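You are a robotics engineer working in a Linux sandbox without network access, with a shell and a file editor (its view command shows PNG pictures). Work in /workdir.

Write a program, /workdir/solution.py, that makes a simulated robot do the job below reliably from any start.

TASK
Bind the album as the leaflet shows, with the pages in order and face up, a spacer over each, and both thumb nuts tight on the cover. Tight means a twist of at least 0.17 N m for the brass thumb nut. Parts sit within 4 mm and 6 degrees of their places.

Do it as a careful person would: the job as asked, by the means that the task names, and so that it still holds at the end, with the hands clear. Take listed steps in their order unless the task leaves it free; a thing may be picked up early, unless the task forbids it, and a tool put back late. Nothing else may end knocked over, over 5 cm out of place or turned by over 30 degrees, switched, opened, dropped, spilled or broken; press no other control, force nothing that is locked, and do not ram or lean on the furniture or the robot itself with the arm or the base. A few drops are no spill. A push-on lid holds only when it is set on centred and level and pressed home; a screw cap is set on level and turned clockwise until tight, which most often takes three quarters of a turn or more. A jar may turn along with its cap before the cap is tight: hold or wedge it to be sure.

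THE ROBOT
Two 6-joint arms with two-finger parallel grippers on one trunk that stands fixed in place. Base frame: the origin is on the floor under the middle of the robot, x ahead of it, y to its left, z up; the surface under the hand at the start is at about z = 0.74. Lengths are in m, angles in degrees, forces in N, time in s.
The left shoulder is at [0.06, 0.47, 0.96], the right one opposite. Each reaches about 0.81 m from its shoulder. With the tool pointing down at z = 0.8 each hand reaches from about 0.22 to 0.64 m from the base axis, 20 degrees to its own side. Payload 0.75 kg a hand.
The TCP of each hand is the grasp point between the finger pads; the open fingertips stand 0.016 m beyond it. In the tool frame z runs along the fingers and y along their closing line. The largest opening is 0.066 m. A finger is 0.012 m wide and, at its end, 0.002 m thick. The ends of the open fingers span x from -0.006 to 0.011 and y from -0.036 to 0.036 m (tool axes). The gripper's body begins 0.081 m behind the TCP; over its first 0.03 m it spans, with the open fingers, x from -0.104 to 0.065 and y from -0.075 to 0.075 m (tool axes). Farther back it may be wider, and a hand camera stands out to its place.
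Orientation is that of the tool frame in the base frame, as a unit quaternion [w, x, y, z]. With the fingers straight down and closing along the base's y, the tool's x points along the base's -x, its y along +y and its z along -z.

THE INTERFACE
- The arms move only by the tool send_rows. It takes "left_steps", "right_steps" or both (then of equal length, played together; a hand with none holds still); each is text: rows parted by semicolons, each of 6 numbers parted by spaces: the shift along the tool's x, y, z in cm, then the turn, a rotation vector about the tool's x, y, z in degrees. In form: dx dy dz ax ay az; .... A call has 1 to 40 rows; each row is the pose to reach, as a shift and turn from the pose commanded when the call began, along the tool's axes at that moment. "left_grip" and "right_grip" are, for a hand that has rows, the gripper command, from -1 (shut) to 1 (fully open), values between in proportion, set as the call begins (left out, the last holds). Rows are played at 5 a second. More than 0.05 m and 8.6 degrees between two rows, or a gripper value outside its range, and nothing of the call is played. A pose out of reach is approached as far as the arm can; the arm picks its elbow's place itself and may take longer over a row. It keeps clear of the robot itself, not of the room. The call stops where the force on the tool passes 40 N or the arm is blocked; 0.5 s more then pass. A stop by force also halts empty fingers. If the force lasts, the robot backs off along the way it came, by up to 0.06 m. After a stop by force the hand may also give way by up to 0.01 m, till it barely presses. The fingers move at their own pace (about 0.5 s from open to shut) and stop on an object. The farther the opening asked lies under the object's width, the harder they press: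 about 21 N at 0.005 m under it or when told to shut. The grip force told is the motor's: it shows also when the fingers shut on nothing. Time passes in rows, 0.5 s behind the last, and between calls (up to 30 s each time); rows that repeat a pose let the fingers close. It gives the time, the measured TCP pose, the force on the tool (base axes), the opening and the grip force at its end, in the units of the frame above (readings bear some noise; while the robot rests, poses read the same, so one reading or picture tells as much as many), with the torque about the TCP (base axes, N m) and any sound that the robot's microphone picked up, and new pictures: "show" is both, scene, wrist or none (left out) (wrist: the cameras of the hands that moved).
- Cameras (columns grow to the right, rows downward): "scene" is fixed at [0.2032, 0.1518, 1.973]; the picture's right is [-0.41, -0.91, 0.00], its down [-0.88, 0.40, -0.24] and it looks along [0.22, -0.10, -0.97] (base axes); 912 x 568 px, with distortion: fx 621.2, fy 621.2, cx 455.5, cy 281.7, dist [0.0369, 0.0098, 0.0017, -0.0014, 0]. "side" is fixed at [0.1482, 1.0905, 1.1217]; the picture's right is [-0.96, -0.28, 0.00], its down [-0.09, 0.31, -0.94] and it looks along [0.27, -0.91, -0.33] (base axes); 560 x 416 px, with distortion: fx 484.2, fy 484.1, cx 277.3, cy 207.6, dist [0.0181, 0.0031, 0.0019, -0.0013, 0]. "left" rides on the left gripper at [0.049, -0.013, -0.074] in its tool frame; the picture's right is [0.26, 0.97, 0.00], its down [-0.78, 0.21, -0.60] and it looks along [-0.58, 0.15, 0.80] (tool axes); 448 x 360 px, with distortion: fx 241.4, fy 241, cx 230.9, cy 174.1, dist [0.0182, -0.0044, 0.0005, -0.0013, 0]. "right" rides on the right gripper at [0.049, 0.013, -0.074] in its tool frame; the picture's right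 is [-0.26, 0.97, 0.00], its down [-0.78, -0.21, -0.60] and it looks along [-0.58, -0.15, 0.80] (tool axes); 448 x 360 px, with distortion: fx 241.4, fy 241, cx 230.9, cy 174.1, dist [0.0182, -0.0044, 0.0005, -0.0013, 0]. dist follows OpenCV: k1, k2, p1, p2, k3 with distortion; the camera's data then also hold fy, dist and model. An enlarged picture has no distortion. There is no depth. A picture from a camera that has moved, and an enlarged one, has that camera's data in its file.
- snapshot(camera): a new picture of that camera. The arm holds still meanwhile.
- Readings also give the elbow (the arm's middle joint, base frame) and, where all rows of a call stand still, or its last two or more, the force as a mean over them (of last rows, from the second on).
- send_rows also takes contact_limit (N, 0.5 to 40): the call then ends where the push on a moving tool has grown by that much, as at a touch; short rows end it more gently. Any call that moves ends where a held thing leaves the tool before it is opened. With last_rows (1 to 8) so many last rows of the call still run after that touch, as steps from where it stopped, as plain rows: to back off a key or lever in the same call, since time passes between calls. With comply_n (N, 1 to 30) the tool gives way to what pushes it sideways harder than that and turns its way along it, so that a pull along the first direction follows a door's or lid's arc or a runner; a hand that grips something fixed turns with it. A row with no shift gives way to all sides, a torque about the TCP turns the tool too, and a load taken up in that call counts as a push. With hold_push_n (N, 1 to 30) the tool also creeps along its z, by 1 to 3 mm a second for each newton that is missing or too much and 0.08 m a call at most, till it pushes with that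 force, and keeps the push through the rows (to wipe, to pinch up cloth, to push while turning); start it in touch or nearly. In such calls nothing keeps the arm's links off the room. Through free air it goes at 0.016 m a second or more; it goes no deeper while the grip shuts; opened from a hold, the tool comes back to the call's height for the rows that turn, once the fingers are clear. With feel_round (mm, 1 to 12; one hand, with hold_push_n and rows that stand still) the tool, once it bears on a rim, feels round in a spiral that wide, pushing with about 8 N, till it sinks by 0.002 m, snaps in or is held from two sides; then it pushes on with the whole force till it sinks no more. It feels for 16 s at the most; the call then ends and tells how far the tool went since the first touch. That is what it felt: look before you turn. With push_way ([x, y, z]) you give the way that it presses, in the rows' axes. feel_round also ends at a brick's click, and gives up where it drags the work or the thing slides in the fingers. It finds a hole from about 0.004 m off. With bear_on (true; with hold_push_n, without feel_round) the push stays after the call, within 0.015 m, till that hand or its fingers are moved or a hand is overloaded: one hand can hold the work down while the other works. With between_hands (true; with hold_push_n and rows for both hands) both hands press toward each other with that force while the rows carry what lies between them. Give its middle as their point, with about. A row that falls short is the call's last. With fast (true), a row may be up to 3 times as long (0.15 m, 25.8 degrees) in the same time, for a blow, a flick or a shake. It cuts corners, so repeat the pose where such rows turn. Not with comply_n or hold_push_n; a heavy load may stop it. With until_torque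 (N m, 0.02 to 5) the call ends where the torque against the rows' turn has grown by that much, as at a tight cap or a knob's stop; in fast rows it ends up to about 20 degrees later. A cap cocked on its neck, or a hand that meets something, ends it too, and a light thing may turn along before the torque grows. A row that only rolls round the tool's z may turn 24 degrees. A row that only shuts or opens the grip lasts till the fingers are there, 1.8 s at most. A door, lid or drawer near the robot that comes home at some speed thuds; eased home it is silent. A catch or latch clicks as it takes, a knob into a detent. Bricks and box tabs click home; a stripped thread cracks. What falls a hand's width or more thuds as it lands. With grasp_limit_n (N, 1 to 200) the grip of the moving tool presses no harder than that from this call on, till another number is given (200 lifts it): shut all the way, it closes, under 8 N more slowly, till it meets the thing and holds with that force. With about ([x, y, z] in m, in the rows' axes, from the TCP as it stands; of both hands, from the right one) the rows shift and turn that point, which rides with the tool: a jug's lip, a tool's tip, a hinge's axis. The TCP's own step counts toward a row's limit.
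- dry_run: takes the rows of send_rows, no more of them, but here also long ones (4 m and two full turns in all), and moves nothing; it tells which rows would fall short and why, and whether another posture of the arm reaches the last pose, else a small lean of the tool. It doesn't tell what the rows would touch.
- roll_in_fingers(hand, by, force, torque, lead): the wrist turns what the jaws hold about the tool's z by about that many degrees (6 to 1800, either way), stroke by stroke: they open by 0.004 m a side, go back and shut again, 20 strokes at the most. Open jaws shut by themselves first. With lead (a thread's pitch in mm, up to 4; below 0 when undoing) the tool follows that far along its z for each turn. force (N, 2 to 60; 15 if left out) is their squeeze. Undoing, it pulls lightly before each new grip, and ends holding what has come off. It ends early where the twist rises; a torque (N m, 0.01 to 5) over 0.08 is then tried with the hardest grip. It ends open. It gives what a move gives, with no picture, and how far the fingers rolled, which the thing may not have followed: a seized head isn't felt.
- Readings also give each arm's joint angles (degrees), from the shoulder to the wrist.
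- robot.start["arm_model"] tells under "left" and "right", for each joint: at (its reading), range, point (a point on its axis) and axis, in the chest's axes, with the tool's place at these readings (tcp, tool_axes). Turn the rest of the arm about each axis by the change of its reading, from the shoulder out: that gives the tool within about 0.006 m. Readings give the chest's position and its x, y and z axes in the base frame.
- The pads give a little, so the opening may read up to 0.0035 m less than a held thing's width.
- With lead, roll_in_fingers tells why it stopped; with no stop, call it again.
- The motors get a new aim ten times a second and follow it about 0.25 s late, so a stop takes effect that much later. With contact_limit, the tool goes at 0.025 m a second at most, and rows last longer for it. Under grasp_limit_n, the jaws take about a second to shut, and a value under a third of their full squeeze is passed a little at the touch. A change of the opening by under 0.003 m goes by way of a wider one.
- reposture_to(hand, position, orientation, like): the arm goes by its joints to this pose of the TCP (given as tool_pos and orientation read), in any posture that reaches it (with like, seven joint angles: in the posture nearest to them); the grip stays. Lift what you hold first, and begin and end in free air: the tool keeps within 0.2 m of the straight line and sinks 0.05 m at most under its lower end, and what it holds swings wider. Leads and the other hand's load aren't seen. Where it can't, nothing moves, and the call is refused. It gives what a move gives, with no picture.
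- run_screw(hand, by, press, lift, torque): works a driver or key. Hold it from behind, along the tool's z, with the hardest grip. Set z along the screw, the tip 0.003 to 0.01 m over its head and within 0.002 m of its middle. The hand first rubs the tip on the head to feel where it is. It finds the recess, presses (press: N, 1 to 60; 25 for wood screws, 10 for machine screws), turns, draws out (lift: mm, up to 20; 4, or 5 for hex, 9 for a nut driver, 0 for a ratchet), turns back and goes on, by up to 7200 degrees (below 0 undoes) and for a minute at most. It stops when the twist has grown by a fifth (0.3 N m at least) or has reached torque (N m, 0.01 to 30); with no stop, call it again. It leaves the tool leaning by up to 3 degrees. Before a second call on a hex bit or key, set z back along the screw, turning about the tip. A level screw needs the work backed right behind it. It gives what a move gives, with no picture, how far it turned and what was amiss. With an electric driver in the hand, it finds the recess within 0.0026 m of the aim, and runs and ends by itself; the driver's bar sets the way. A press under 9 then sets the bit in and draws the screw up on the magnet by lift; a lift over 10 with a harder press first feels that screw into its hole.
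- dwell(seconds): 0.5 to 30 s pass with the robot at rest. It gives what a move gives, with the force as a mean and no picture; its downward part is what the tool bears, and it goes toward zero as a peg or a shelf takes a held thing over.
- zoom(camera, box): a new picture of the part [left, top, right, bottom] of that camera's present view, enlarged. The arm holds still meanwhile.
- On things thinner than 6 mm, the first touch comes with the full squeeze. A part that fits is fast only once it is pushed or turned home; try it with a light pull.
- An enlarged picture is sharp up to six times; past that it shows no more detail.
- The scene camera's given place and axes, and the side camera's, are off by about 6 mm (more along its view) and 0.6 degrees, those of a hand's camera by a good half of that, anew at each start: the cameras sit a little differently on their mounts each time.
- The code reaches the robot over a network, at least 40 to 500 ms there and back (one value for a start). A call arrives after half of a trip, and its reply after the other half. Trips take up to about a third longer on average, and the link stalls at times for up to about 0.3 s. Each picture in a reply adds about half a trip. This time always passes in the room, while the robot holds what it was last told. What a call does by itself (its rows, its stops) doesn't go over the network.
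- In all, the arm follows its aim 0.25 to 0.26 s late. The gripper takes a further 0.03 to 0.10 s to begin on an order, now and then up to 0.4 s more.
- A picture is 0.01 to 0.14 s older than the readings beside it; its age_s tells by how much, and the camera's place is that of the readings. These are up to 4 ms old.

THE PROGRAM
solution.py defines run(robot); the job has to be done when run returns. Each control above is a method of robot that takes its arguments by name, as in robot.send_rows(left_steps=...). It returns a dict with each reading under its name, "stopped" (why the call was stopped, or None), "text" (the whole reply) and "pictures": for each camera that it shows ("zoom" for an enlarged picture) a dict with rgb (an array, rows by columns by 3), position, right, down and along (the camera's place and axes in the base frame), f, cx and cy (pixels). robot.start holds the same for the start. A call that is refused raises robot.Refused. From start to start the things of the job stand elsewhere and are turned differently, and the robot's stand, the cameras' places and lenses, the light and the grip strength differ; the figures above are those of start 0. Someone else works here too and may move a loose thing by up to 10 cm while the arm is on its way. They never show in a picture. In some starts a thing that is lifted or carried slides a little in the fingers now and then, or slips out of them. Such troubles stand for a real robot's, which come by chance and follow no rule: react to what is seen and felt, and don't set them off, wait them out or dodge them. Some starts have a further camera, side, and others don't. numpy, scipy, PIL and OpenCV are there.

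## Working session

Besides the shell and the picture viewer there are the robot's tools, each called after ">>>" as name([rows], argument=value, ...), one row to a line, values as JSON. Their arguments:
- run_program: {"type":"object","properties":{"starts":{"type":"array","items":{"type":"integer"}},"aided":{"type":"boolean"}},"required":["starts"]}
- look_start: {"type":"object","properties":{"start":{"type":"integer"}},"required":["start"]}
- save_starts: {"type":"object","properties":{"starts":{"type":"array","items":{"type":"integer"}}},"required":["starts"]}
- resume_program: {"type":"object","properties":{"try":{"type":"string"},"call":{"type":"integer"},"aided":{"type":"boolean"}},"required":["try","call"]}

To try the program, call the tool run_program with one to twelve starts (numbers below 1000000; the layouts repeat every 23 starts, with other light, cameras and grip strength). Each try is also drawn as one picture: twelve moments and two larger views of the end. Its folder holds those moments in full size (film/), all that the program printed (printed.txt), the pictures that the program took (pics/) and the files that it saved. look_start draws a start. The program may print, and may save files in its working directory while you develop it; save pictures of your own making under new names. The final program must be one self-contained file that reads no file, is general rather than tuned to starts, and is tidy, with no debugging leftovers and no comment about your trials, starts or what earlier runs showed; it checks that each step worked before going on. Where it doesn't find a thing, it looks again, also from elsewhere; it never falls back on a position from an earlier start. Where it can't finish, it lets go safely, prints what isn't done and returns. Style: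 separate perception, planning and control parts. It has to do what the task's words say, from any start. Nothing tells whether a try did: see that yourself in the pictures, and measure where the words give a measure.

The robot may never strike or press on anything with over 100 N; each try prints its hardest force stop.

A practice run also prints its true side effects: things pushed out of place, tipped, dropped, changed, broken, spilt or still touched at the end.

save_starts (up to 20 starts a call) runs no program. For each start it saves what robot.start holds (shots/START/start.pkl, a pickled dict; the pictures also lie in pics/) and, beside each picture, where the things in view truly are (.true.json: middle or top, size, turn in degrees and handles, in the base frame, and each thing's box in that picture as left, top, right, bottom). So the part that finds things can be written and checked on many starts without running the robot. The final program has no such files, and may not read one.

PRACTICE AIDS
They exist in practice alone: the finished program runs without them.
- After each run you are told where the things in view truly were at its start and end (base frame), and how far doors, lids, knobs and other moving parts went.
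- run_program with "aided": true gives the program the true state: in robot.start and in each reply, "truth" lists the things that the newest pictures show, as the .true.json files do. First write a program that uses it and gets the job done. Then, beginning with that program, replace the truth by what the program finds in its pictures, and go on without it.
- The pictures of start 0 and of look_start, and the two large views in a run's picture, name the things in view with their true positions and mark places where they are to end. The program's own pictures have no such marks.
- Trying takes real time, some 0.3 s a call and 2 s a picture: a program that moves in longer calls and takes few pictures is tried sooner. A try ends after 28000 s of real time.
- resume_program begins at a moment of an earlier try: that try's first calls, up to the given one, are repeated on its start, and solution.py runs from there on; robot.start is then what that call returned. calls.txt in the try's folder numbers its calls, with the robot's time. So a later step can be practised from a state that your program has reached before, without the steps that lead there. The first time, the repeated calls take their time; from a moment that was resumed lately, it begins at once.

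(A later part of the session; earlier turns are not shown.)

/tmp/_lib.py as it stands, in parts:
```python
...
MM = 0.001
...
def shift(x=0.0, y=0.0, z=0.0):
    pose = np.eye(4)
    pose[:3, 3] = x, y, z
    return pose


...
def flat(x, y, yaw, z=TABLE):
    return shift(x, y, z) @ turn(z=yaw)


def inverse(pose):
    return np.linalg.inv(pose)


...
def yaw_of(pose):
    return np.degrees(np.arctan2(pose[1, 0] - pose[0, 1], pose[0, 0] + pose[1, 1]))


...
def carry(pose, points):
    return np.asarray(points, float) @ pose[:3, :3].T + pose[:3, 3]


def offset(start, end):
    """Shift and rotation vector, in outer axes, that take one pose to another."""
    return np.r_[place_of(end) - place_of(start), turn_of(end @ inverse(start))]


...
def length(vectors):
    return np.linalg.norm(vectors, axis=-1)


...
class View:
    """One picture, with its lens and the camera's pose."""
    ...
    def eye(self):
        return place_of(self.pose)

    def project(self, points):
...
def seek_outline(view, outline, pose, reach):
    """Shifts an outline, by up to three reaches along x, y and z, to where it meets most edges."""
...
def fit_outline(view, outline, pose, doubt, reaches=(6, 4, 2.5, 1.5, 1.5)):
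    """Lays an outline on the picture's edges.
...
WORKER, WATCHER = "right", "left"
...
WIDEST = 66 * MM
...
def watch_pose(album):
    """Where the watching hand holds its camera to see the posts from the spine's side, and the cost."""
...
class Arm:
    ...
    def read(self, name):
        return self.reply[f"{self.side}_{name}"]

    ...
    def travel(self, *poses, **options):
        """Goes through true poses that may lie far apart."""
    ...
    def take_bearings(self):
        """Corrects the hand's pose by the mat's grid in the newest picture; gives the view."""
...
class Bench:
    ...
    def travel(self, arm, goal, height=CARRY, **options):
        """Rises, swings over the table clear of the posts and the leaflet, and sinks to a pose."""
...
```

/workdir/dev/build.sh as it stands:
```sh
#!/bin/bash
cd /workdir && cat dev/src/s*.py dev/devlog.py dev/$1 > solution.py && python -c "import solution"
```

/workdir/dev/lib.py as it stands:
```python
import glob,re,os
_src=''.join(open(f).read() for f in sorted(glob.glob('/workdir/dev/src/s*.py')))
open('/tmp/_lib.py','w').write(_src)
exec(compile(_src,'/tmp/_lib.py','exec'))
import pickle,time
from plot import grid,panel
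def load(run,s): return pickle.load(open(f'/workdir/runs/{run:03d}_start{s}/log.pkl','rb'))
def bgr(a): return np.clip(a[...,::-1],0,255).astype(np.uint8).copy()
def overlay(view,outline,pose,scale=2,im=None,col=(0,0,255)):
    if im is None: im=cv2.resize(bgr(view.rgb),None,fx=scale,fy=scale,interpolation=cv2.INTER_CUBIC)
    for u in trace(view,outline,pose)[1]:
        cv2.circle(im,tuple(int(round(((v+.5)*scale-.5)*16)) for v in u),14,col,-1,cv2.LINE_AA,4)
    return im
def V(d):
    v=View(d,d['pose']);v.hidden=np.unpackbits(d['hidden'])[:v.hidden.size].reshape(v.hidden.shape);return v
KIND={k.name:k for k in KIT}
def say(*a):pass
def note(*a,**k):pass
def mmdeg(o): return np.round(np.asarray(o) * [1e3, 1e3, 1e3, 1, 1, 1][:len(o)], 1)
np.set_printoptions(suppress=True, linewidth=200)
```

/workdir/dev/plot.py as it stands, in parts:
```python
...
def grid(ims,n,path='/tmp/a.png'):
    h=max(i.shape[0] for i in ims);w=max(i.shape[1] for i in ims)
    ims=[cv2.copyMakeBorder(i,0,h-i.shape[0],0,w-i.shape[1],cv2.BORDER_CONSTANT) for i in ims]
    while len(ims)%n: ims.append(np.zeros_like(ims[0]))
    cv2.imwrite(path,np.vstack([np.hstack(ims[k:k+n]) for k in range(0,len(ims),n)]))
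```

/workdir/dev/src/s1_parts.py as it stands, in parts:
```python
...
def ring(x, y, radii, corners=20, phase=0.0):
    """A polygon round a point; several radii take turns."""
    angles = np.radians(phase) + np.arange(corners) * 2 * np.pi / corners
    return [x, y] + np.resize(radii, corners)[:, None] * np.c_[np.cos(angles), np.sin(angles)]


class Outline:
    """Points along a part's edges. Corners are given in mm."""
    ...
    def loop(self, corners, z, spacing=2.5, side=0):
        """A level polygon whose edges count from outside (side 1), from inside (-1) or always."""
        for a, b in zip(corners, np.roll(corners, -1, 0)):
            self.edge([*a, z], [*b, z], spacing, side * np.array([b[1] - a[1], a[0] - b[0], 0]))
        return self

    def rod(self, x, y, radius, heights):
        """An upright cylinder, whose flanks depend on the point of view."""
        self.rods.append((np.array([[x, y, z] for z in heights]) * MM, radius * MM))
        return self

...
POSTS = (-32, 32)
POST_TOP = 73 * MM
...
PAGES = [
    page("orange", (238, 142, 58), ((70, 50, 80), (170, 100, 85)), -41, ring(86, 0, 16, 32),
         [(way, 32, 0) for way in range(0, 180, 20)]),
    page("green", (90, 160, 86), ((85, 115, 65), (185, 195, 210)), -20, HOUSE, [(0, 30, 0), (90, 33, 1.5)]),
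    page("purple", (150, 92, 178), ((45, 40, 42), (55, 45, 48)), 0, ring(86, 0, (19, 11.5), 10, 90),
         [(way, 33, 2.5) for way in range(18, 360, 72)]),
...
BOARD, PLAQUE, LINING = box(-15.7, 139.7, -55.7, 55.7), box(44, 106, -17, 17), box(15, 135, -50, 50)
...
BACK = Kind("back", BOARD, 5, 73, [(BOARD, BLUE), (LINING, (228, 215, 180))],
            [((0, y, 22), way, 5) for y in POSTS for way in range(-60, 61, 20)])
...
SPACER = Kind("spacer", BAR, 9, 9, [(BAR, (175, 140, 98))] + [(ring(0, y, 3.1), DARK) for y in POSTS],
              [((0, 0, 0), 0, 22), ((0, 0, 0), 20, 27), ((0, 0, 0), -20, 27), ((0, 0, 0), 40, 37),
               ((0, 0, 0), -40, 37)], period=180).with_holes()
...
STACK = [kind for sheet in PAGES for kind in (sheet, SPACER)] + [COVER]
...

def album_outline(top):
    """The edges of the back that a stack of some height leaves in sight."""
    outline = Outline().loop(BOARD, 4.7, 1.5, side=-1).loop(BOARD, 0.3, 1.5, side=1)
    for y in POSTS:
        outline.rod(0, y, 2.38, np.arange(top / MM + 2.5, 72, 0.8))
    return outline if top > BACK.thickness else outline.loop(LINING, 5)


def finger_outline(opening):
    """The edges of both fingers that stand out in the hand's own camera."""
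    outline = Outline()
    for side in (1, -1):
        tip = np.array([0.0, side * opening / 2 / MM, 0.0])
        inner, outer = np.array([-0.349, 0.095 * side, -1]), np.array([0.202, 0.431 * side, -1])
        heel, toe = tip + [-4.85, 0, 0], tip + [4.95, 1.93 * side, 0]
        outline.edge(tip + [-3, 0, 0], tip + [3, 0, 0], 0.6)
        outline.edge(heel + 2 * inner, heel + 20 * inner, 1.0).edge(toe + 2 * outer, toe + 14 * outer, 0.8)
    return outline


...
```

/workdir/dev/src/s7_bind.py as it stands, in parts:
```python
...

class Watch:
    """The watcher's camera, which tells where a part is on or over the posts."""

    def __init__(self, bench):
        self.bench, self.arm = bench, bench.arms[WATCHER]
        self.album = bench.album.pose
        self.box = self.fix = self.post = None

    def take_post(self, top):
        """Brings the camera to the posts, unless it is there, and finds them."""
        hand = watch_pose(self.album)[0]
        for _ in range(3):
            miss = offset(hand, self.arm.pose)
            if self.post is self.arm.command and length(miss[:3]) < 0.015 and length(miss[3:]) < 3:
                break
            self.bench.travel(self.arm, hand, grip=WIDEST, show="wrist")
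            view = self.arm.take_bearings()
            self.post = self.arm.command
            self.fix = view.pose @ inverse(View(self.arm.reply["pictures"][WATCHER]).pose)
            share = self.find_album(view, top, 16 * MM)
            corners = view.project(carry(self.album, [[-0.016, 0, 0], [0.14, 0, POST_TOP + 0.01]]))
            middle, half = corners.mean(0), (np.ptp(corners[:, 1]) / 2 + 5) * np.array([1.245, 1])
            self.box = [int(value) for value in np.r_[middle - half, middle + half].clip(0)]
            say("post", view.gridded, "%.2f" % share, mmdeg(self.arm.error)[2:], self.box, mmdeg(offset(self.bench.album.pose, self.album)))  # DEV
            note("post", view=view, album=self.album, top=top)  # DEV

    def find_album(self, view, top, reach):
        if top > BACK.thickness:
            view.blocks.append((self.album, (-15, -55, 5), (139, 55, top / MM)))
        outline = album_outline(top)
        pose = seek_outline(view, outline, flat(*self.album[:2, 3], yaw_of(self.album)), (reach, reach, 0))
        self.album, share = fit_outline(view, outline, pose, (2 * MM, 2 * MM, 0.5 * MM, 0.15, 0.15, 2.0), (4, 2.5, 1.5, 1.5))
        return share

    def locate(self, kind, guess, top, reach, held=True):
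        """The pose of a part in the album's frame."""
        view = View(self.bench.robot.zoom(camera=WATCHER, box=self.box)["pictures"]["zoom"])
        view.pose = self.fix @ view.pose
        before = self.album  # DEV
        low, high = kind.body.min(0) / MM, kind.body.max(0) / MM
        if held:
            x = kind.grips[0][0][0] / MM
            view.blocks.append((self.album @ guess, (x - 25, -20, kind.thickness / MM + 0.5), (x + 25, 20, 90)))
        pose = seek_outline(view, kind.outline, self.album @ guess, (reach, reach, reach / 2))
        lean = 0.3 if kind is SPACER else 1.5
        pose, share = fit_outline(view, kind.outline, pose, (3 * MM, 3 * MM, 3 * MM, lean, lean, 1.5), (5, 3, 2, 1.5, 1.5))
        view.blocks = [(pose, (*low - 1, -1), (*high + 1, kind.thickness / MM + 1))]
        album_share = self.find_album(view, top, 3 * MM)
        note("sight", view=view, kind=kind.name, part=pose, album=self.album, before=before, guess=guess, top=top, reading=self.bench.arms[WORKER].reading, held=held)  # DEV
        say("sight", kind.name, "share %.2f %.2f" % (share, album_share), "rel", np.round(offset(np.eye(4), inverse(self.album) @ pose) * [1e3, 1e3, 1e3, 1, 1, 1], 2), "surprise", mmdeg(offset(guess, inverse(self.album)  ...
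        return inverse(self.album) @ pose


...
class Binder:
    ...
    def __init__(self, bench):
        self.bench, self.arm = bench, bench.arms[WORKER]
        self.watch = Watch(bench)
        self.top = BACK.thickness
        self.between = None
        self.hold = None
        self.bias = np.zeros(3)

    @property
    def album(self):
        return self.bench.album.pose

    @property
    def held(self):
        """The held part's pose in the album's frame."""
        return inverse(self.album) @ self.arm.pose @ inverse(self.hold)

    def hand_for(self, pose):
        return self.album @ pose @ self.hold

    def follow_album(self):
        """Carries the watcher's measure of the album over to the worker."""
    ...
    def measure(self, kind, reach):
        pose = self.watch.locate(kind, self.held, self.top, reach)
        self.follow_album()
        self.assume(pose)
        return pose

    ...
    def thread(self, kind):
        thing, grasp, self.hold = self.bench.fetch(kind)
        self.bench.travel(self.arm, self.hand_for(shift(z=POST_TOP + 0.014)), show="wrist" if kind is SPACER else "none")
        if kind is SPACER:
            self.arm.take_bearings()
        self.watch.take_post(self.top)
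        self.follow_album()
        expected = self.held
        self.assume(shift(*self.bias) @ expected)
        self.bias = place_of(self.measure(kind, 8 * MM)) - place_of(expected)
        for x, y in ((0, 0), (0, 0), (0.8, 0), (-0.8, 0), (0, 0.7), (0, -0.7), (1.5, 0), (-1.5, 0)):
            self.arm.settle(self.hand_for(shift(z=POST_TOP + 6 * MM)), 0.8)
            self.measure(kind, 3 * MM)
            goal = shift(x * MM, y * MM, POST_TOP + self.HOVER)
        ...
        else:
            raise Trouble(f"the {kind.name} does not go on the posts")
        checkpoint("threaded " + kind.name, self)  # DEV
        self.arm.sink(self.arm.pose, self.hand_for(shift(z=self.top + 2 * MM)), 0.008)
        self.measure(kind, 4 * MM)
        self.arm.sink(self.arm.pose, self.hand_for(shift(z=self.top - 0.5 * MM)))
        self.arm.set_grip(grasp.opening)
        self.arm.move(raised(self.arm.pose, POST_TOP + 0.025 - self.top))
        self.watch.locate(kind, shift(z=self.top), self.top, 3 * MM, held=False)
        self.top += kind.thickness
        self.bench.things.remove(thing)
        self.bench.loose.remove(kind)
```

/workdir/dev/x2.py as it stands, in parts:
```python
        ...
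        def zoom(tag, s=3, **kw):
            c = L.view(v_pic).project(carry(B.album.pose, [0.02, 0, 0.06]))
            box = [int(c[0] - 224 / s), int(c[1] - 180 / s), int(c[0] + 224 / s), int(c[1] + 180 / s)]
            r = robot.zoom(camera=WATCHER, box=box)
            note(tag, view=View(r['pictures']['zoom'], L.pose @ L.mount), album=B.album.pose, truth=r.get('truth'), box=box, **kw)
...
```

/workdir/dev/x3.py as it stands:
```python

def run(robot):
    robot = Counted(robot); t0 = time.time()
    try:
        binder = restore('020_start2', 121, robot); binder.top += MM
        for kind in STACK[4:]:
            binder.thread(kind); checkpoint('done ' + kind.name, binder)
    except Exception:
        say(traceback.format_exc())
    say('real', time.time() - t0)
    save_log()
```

View /tmp/b.png

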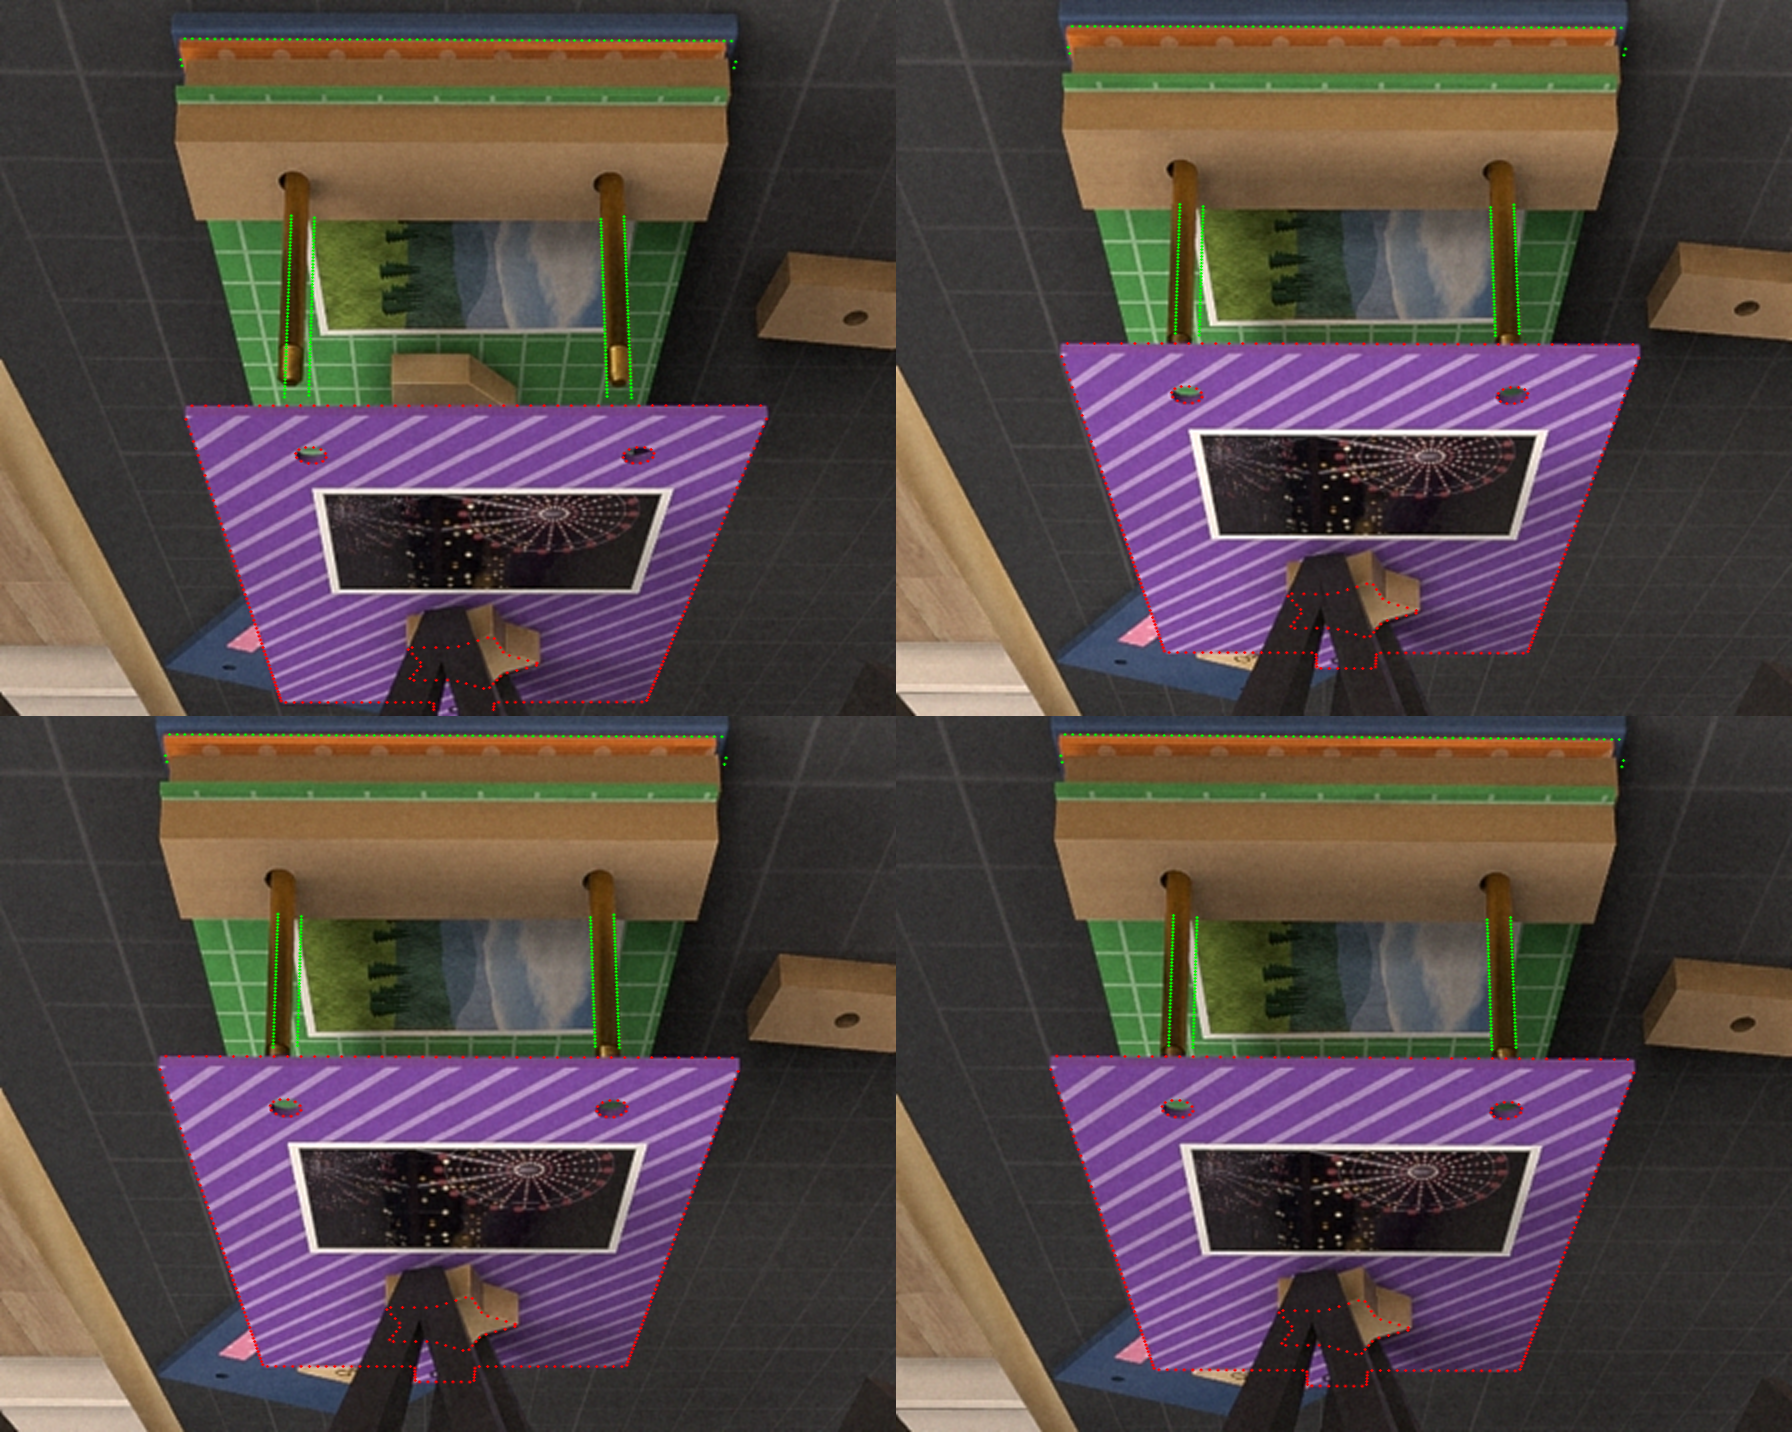

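```bash
cd /workdir; python - <<'EOF'
p='dev/src/s1_parts.py';s=open(p).read()
a=s.index('def album_outline');b=s.index('def finger_outline')
s=s[:a]+'''def level_of(count):
    """The height of the stack with so many parts on the back."""
    return BACK.thickness + sum(kind.thickness for kind in STACK[:count])


def album_outline(count, whole):
    """The edges of the back and its posts under so many parts; if whole, also those of the parts."""
    outline = Outline().loop(BOARD, 4.7, 1.5, side=-1).loop(BOARD, 0.3, 1.5, side=1)
    for y in POSTS:
        outline.rod(0, y, 2.38, np.arange(level_of(count) / MM + 1.5, 72.5, 0.6))
        outline.loop(ring(0, y, 2.2, 12), 72.8, side=-1)
    if count == 0:
        outline.loop(LINING, 5)
    for index, kind in enumerate(STACK[:count] if whole else []):
        outline.rows = np.r_[outline.rows, kind.outline.rows + np.eye(9)[2] * level_of(index)]
    return outline


def block(kind, pose, margin):
    """The box that a part fills, grown by a margin in mm."""
    low, high = kind.body[[0, -2] if kind in PAGES else slice(None)].min(0) / MM, kind.body.max(0) / MM
    return pose, (*low - margin, -margin), (*high + margin, kind.thickness / MM + margin)


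'''+s[b:]
s=s.replace('''    low, high = kind.body[[0, -2] if kind in PAGES else slice(None)].min(0) / MM, kind.body.max(0) / MM
''','''    low, high = kind.body.min(0) / MM, kind.body.max(0) / MM
''')
open(p,'w').write(s)
p='dev/src/s7_bind.py';s=open(p).read()
a=s.index('class Watch');b=s.index('# ====',s.index('return inverse(self.album) @ pose'))
s=s[:a]+'''class Watch:
    """The watcher's camera, which tells where a part is on or over the posts."""

    def __init__(self, bench):
        self.bench, self.arm = bench, bench.arms[WATCHER]
        self.album = bench.album.pose
        self.wide = self.fix = self.post = None

    def take_post(self, count):
        """Brings the camera to the posts, unless it is there, and finds them."""
        hand = watch_pose(self.album)[0]
        for _ in range(3):
            miss = offset(hand, self.arm.pose)
            if self.post is self.arm.command and length(miss[:3]) < 0.015 and length(miss[3:]) < 3:
                break
            self.bench.travel(self.arm, hand, grip=WIDEST, show="wrist")
            self.wide = self.arm.take_bearings()
            self.post = self.arm.command
            self.fix = self.wide.pose @ inverse(View(self.arm.reply["pictures"][WATCHER]).pose)
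            share = self.find_album(self.wide, count, 16 * MM)
            say("post", self.wide.gridded, "%.2f" % share, mmdeg(self.arm.error)[2:], mmdeg(offset(self.bench.album.pose, self.album)))  # DEV
            note("post", view=self.wide, album=self.album, count=count)  # DEV

    def close_up(self):
        corners = self.wide.project(carry(self.album, [[-0.016, 0, 0], [0.14, 0, POST_TOP + 0.01]]))
        middle, half = corners.mean(0), (np.ptp(corners[:, 1]) / 2 + 5) * np.array([1.245, 1])
        box = [int(value) for value in np.r_[middle - half, middle + half].clip(0)]
        view = View(self.bench.robot.zoom(camera=WATCHER, box=box)["pictures"]["zoom"])
        self.wide.pose = view.pose = self.fix @ view.pose
        return view

    def find_album(self, view, count, reach):
        """Finds the album by all its edges, then the posts finely; gives the share of edges met."""
        others = list(view.blocks)

        def fit(outline, pose, reaches):
            view.blocks = others + [block(kind, pose @ shift(z=level_of(index)), -0.3)
                                    for index, kind in enumerate(STACK[:count])]
            if not reaches:
                return seek_outline(view, outline, pose, (reach, reach, 0))
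            return fit_outline(view, outline, pose, (2 * MM, 2 * MM, 0.5 * MM, 0.15, 0.15, 2.0), reaches)

        whole = album_outline(count, True)
        pose = fit(whole, flat(*self.album[:2, 3], yaw_of(self.album)), None)
        pose, share = fit(whole, pose, (4, 2.5, 1.5))
        self.rough = pose  # DEV
        self.album, _ = fit(album_outline(count, False), pose, (2, 1.5, 1.5))
        return share

    def locate(self, kind, guess, count, reach, held=True):
        """The pose of a part in the album's frame."""
        view = self.close_up()
        before = self.album  # DEV
        if held:
            x = kind.grips[0][0][0] / MM
            view.blocks = [(self.album @ guess, (x - 25, -20, kind.thickness / MM + 0.5), (x + 25, 20, 90))]
        pose = seek_outline(view, kind.outline, self.album @ guess, (reach, reach, reach / 2))
        lean = 0.3 if kind is SPACER else 1.5
        pose, share = fit_outline(view, kind.outline, pose, (3 * MM, 3 * MM, 3 * MM, lean, lean, 1.5), (5, 3, 2, 1.5, 1.5))
        view.blocks.append(block(kind, pose, 1))
        album_share = self.find_album(view, count, 3 * MM)
        note("sight", view=view, kind=kind.name, part=pose, album=self.album, before=before, guess=guess, count=count, reading=self.bench.arms[WORKER].reading, held=held, blocks=view.blocks)  # DEV
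        say("sight", kind.name, "share %.2f %.2f" % (share, album_share), "rel", np.round(offset(np.eye(4), inverse(self.album) @ pose) * [1e3, 1e3, 1e3, 1, 1, 1], 2), "surprise", mmdeg(offset(guess, inverse(self.album) @ pose)), "album", mmdeg(offset(before, self.album)), "rough", mmdeg(offset(self.album, self.rough))[:3])  # DEV
        return inverse(self.album) @ pose


'''+s[b:]
s=s.replace("        self.top = BACK.thickness\n","        self.count = 0\n")
s=s.replace("self.held, self.top, reach","self.held, self.count, reach").replace("take_post(self.top)","take_post(self.count)")
s=s.replace("shift(z=self.top), self.top, 3","shift(z=self.top), self.count, 3").replace("        self.top += kind.thickness\n","        self.count += 1\n")
s=s.replace('''    @property
    def held(self):''','''    @property
    def top(self):
        return level_of(self.count)

    @property
    def held(self):''')
open(p,'w').write(s)
EOF
cd dev; cat > b8.py <<'EOF'
# refit logged watcher pictures with the present code
from lib import *
import sys,types,lib
def refit(run,s,only=None):
  W=Watch.__new__(Watch);out=[];fresh=True
  for i,kw in enumerate([kw for t,kw in load(run,s) if t=='sight']):
    if only and i not in only: continue
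    v=V(kw['view']);v.hidden[:]=0;W.close_up=lambda:v
    count=kw['count'] if 'count' in kw else int(np.argmin([abs(level_of(n)-kw['top']-0.0005) for n in range(12)]))
    W.album=kw['before'] if fresh or only else W.album
    if fresh and 'count' not in kw: W.find_album(v,count,16*MM);v.blocks=[];kw['guess']=inverse(W.album)@kw['part']
    elif 'count' not in kw: kw['guess']=inverse(W.album)@kw['part']
    fresh=False
    W.bench=types.SimpleNamespace(arms={WORKER:types.SimpleNamespace(reading=None)})
    lib.note=lambda t,**k:out.append(k)
    W.locate(KIND[kw['kind']],kw['guess'],count,8*MM,kw['held'])
  return out
def draw(kw):
    v=kw['view'] if isinstance(kw['view'],View) else V(kw['view']);k=KIND[kw['kind']];v.blocks=kw['blocks'][:1] if kw['held'] else [];im=overlay(v,k.outline,kw['part'])
    v.blocks=kw['blocks'];return overlay(v,album_outline(kw['count'],False),kw['album'],2,im,(0,255,0))
if __name__=='__main__':
  lib.say=lambda *a:print(*a)
  o=refit(int(sys.argv[1]),int(sys.argv[2]))
  if len(sys.argv)>3: grid([draw(o[int(i)]) for i in sys.argv[3:]],2)
EOF
cat > b5.py <<'EOF'
from b8 import *
S=[kw for t,kw in load(int(sys.argv[1]),int(sys.argv[2])) if t=='sight']
grid([draw(S[int(i)]) for i in sys.argv[3:]],2)
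EOF
python b8.py 20 2 | sed 's/surprise.*album/alb/'; python b8.py 21 2 0 2| sed 's/surprise.*album/alb/'
```

```text
sight orange page share 0.99 0.99 rel [ 0.36  3.15 84.49 -0.43 -0.24 -0.63] alb [-0.  0.  0.  0. -0.  0.] rough [ 0.  0. -0.]
sight orange page share 1.00 1.00 rel [ 0.62  0.86 80.25  0.32 -0.04 -0.15] alb [0.  0.  0.1 0.  0.  0. ] rough [ 0. -0. -0.]
sight orange page share 0.95 0.98 rel [ 0.26 -0.36 66.56  0.   -0.26  0.04] alb [-0.1  0.3 -0.2  0.1  0.   0. ] rough [ 0. -0. -0.]
sight orange page share 0.94 0.93 rel [-0.32 -0.67  6.08 -0.1   0.04 -0.09] alb [-0.3 -0.3 -0.2 -0.1 -0.1  0.2] rough [ 0.  0. -0.]
sight orange page share 0.94 0.92 rel [-0.57 -0.53  5.63 -0.04  0.07 -0.01] alb [-0.1 -0.  -0.   0.   0.  -0. ] rough [ 0.  0. -0.]
sight spacer share 1.00 0.88 rel [ 1.15  3.02 86.26 -0.13  0.1   0.17] alb [-0.  -0.4 -0.2 -0.  -0.1  0. ] rough [-0.1 -0.  -0. ]
sight spacer share 1.00 0.89 rel [ 0.95  0.1  79.17 -0.45  0.08 -0.45] alb [-0.   0.1  0.1  0.1 -0.   0. ] rough [-0. -0. -0.]
sight spacer share 1.00 0.87 rel [ 0.3  -0.16 67.93 -0.04  0.3  -0.22] alb [ 0.  -0.1  0.  -0.2 -0.   0. ] rough [-0.1 -0.1 -0. ]
sight spacer share 0.96 0.80 rel [-0.28  0.24  8.78  0.42  0.07 -0.48] alb [ 0.7  1.4  0.3  0.1  0.  -0.2] rough [-0.1 -0.2 -0.3]
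sight spacer share 0.98 0.89 rel [-0.79  0.54  7.57 -0.01 -0.01  0.19] alb [ 0.9  0.8 -0.4 -0.2  0.   0.5] rough [-0.  0.  0.]
sight green page share 0.99 0.87 rel [ 5.54  5.51 87.37  0.08  0.35 -0.93] alb [-0.  -0.1 -0.  -0.1 -0.   0. ] rough [-0.  -0.  -0.1]
sight green page share 1.00 0.88 rel [ 1.62  0.01 78.63  0.09  0.12 -0.04] alb [ 0.   0.3  0.3  0.2 -0.   0. ] rough [-0.  -0.1 -0.2]
sight green page share 1.00 0.89 rel [ 0.33  0.03 67.98 -0.11  0.33 -0.09] alb [-0.1 -0.1 -0.3 -0.1 -0.1  0. ] rough [-0.  -0.1 -0.2]
sight green page share 0.98 0.93 rel [-0.16 -0.59 17.17  0.01  0.48 -0.11] alb [-0.3  0.1  0.2  0.1  0.1 -0. ] rough [0. 0. 0.]
sight green page share 0.96 0.94 rel [-0.2  -0.57 16.47 -0.1   0.26 -0.14] alb [-0.1 -0.1 -0.   0.  -0.   0. ] rough [0. 0. 0.]
sight spacer share 0.95 0.88 rel [ 3.81  6.35 86.36  0.62  0.39 -0.25] alb [-0.   0.1  0.1  0.1  0.   0.1] rough [-0.2 -0.  -0. ]
sight spacer share 1.00 0.88 rel [ 0.67  0.57 79.66 -0.17  0.39  0.03] alb [-0. -0.  0. -0. -0.  0.] rough [-0.2 -0.1 -0. ]
sight spacer share 1.00 0.87 rel [ 0.42 -0.26 67.85  0.15 -0.21  0.21] alb [-0.1 -0.  -0.1  0.   0.2 -0.2] rough [-0.1  0.1  0.1]
sight spacer share 0.94 0.80 rel [-0.56 -0.45 19.64  0.17  0.04  0.13] alb [ 0.1  0.1  0.1 -0.   0.  -0. ] rough [-0.1  0.1  0.1]
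sight spacer share 0.94 0.90 rel [-0.54 -0.63 18.23 -0.07 -0.   -0.18] alb [-0.  -0.1 -0.2 -0.  -0.2  0.2] rough [-0.2  0.   0. ]
sight purple page share 0.98 0.91 rel [ 4.69  3.9  84.28 -0.09 -0.19  0.04] alb [-0.   0.1  0.   0.3  0.  -0. ] rough [-0.2 -0.1 -0.2]
sight purple page share 0.98 0.90 rel [ 4.97  0.65 81.56  0.3   0.3  -0.05] alb [ 0.   0.  -0.1  0.1  0.  -0. ] rough [-0.2 -0.1 -0.1]
sight purple page share 0.97 0.89 rel [ 4.54  1.12 73.55  0.28  0.53  1.01] alb [-0.1  0.7 -0.2  0.1  0.1 -0.9] rough [-0.2 -0.1  0.2]
sight purple page share 0.98 0.87 rel [ 5.27  0.97 79.99 -0.14  0.17  0.76] alb [ 0.  -0.2 -0.2 -0.  -0.1 -0. ] rough [-0.2 -0.1  0.3]
sight purple page share 0.97 0.86 rel [ 4.39  1.25 73.52  0.21  0.33  0.91] alb [0.1 0.3 0.2 0.  0.1 0.3] rough [-0.1 -0.   0.1]
sight purple page share 0.98 0.88 rel [ 5.78  0.68 80.79 -0.    0.16  0.93] alb [-0.  -0.   0.  -0.1 -0.  -0.2] rough [-0.2 -0.1  0.1]
sight purple page share 0.98 0.86 rel [ 5.54  1.11 73.47  0.24  0.57  0.84] alb [ 0.1  0.5 -0.   0.1  0.1 -0.1] rough [-0.1 -0.1  0.2]
sight purple page share 0.97 0.89 rel [ 5.51  1.17 79.85 -0.06  0.04  0.34] alb [-0.1 -0.3  0.1 -0.1 -0.1  0.4] rough [-0.2 -0.2  0.1]
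sight purple page share 0.99 0.88 rel [ 4.1   0.23 73.7   0.26  0.5   2.4 ] alb [ 0.2  0.4 -0.2  0.1  0.1 -1.5] rough [-0.2 -0.3  0.3]
sight purple page share 0.97 0.87 rel [ 5.22  0.93 81.2  -0.08  0.19  0.45] alb [-0.1 -0.1  0.2  0.  -0.1  1.2] rough [-0.2 -0.1  0.1]
sight purple page share 0.97 0.87 rel [ 4.65  1.51 73.4   0.24  0.4   1.07] alb [ 0.1  0.4  0.   0.   0.1 -0.3] rough [-0.1 -0.1  0.1]
sight purple page share 0.98 0.87 rel [ 4.64  0.83 80.7   0.24  0.22  1.09] alb [ 0.  -0.1 -0.3 -0.  -0.1 -0.3] rough [-0.2 -0.1  0.3]
sight purple page share 0.96 0.88 rel [ 4.63  0.55 73.61  0.24  0.39  0.79] alb [0.1 0.1 0.2 0.  0.1 0.4] rough [-0.2 -0.1  0.1]
sight purple page share 0.95 0.86 rel [ 6.3   0.99 80.47  0.04 -0.09  0.29] alb [-0.1 -0.   0.1 -0.  -0.1  0.3] rough [-0.2 -0.1  0. ]
sight purple page share 0.97 0.90 rel [ 5.94  0.42 73.58  0.39  0.5   1.16] alb [-0.   0.4  0.   0.   0.1 -0.3] rough [-0.2 -0.2  0.1]
sight purple page share 0.97 0.88 rel [ 5.83  0.73 79.72  0.03  0.04  0.71] alb [ 0.  -0.1 -0.1 -0.  -0.1 -0.1] rough [-0.2 -0.1  0.2]
sight purple page share 0.97 0.89 rel [ 3.97  1.25 73.56  0.46  0.7   0.94] alb [ 0.1  0.4  0.1  0.   0.1 -0.2] rough [-0.2 -0.2  0.2]
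```

View /tmp/a.png

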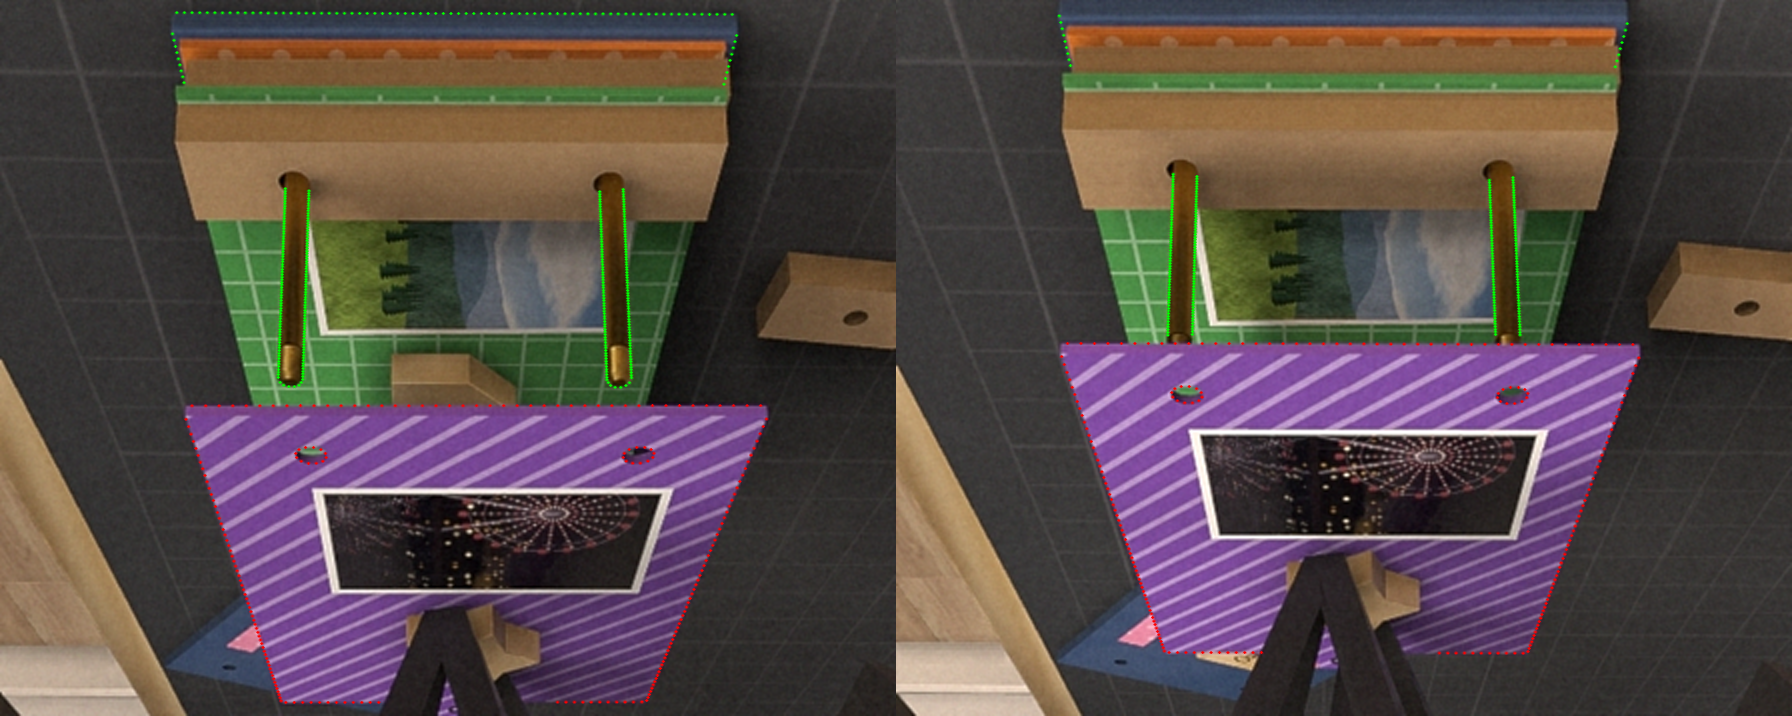

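```bash
cd /workdir; python - <<'EOF'
p='dev/src/s7_bind.py';s=open(p).read()
a=s.index('        others = list(view.blocks)');b=s.index('    def locate(')
s=s[:a]+'''        others, pose = view.blocks, flat(*self.album[:2, 3], yaw_of(self.album))

        def stack_at(pose):
            view.blocks = others + [block(kind, pose @ shift(z=level_of(index)), -0.3)
                                    for index, kind in enumerate(STACK[:count])]
            return pose

        whole, core = album_outline(count, True), album_outline(count, False)
        pose = seek_outline(view, whole, stack_at(pose), (reach, reach, 0))
        pose, share = fit_outline(view, whole, stack_at(pose), (2 * MM, 2 * MM, 0.5 * MM, 0.15, 0.15, 2), (4, 2.5, 1.5))
        self.rough = pose  # DEV
        self.album, _ = fit_outline(view, core, stack_at(pose), [0.3 * MM] * 3 + [0.05, 0.05, 0.2], (2, 1.5, 1.5))
        return share

'''+s[b:]
open(p,'w').write(s)
EOF
sed -i 's/binder.top += MM/binder.__dict__.pop("top"); binder.count = 4; binder.watch.post = None/' dev/x3.py; dev/build.sh x3.py
```

```text
(no output)
```

>>> resume_program(try="020_start2", call=121)

```text
start 2: the program ran to its end; ended at 753 s after 233 calls; force stops 0; side effects: none; picture: runs/022_start2/film.png
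truly, at the start (base frame, m): album back middle [0.384, 0.013, 0.777], turned -101.0 degrees; orange album page middle [0.286, 0.199, 0.745], turned -89.0 degrees; album spacer middle [0.525, -0.14, 0.744], turned 94.0 degrees; green album page middle [0.318, -0.204, 0.745], turned -76.0 degrees; album spacer middle [0.495, -0.203, 0.744], turned -97.0 degrees; purple album page middle [0.57, 0.49, 0.745], turned 119.0 degrees; album spacer middle [0.485, -0.266, 0.744], turned -80.0 degrees; yellow album page middle [0.316, 0.431, 0.745], turned -91.0 degrees; album spacer middle [0.551, -0.077, 0.744], turned -107.0 degrees; pink album page middle [0.487, 0.223, 0.745], turned -73.0 degrees; album spacer middle [0.48, -0.394, 0.744], turned -163.0 degrees; album cover middle [0.326, -0.425, 0.747], turned 58.0 degrees; brass thumb nut middle [0.509, 0.096, 0.746], turned -37.0 degrees; brass thumb nut middle [0.281, 0.043, 0.746], turned 38.0 degrees
truly, at the end (base frame, m): album back middle [0.359, -0.194, 0.777], turned -89.0 degrees; orange album page middle [0.358, -0.201, 0.75], turned -89.0 degrees; album spacer middle [0.357, -0.133, 0.784], turned -89.0 degrees; green album page middle [0.358, -0.201, 0.761], turned -89.0 degrees; album spacer middle [0.358, -0.132, 0.773], turned 91.0 degrees; purple album page middle [0.359, -0.201, 0.772], turned -89.0 degrees; album spacer middle [0.357, -0.132, 0.762], turned 91.0 degrees; yellow album page middle [0.358, -0.201, 0.782], turned -90.0 degrees; album spacer middle [0.358, -0.133, 0.795], turned 91.0 degrees; pink album page middle [0.358, -0.201, 0.793], turned -89.0 degrees; album spacer middle [0.358, -0.132, 0.751], turned 91.0 degrees; album cover middle [0.36, -0.195, 0.806], turned -88.0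 degrees; brass thumb nut middle [0.509, 0.096, 0.746], turned -37.0 degrees; brass thumb nut middle [0.281, 0.043, 0.746], turned 38.0 degrees; album leaflet middle [0.778, 0.038, 0.873], turned -79.0 degrees
```

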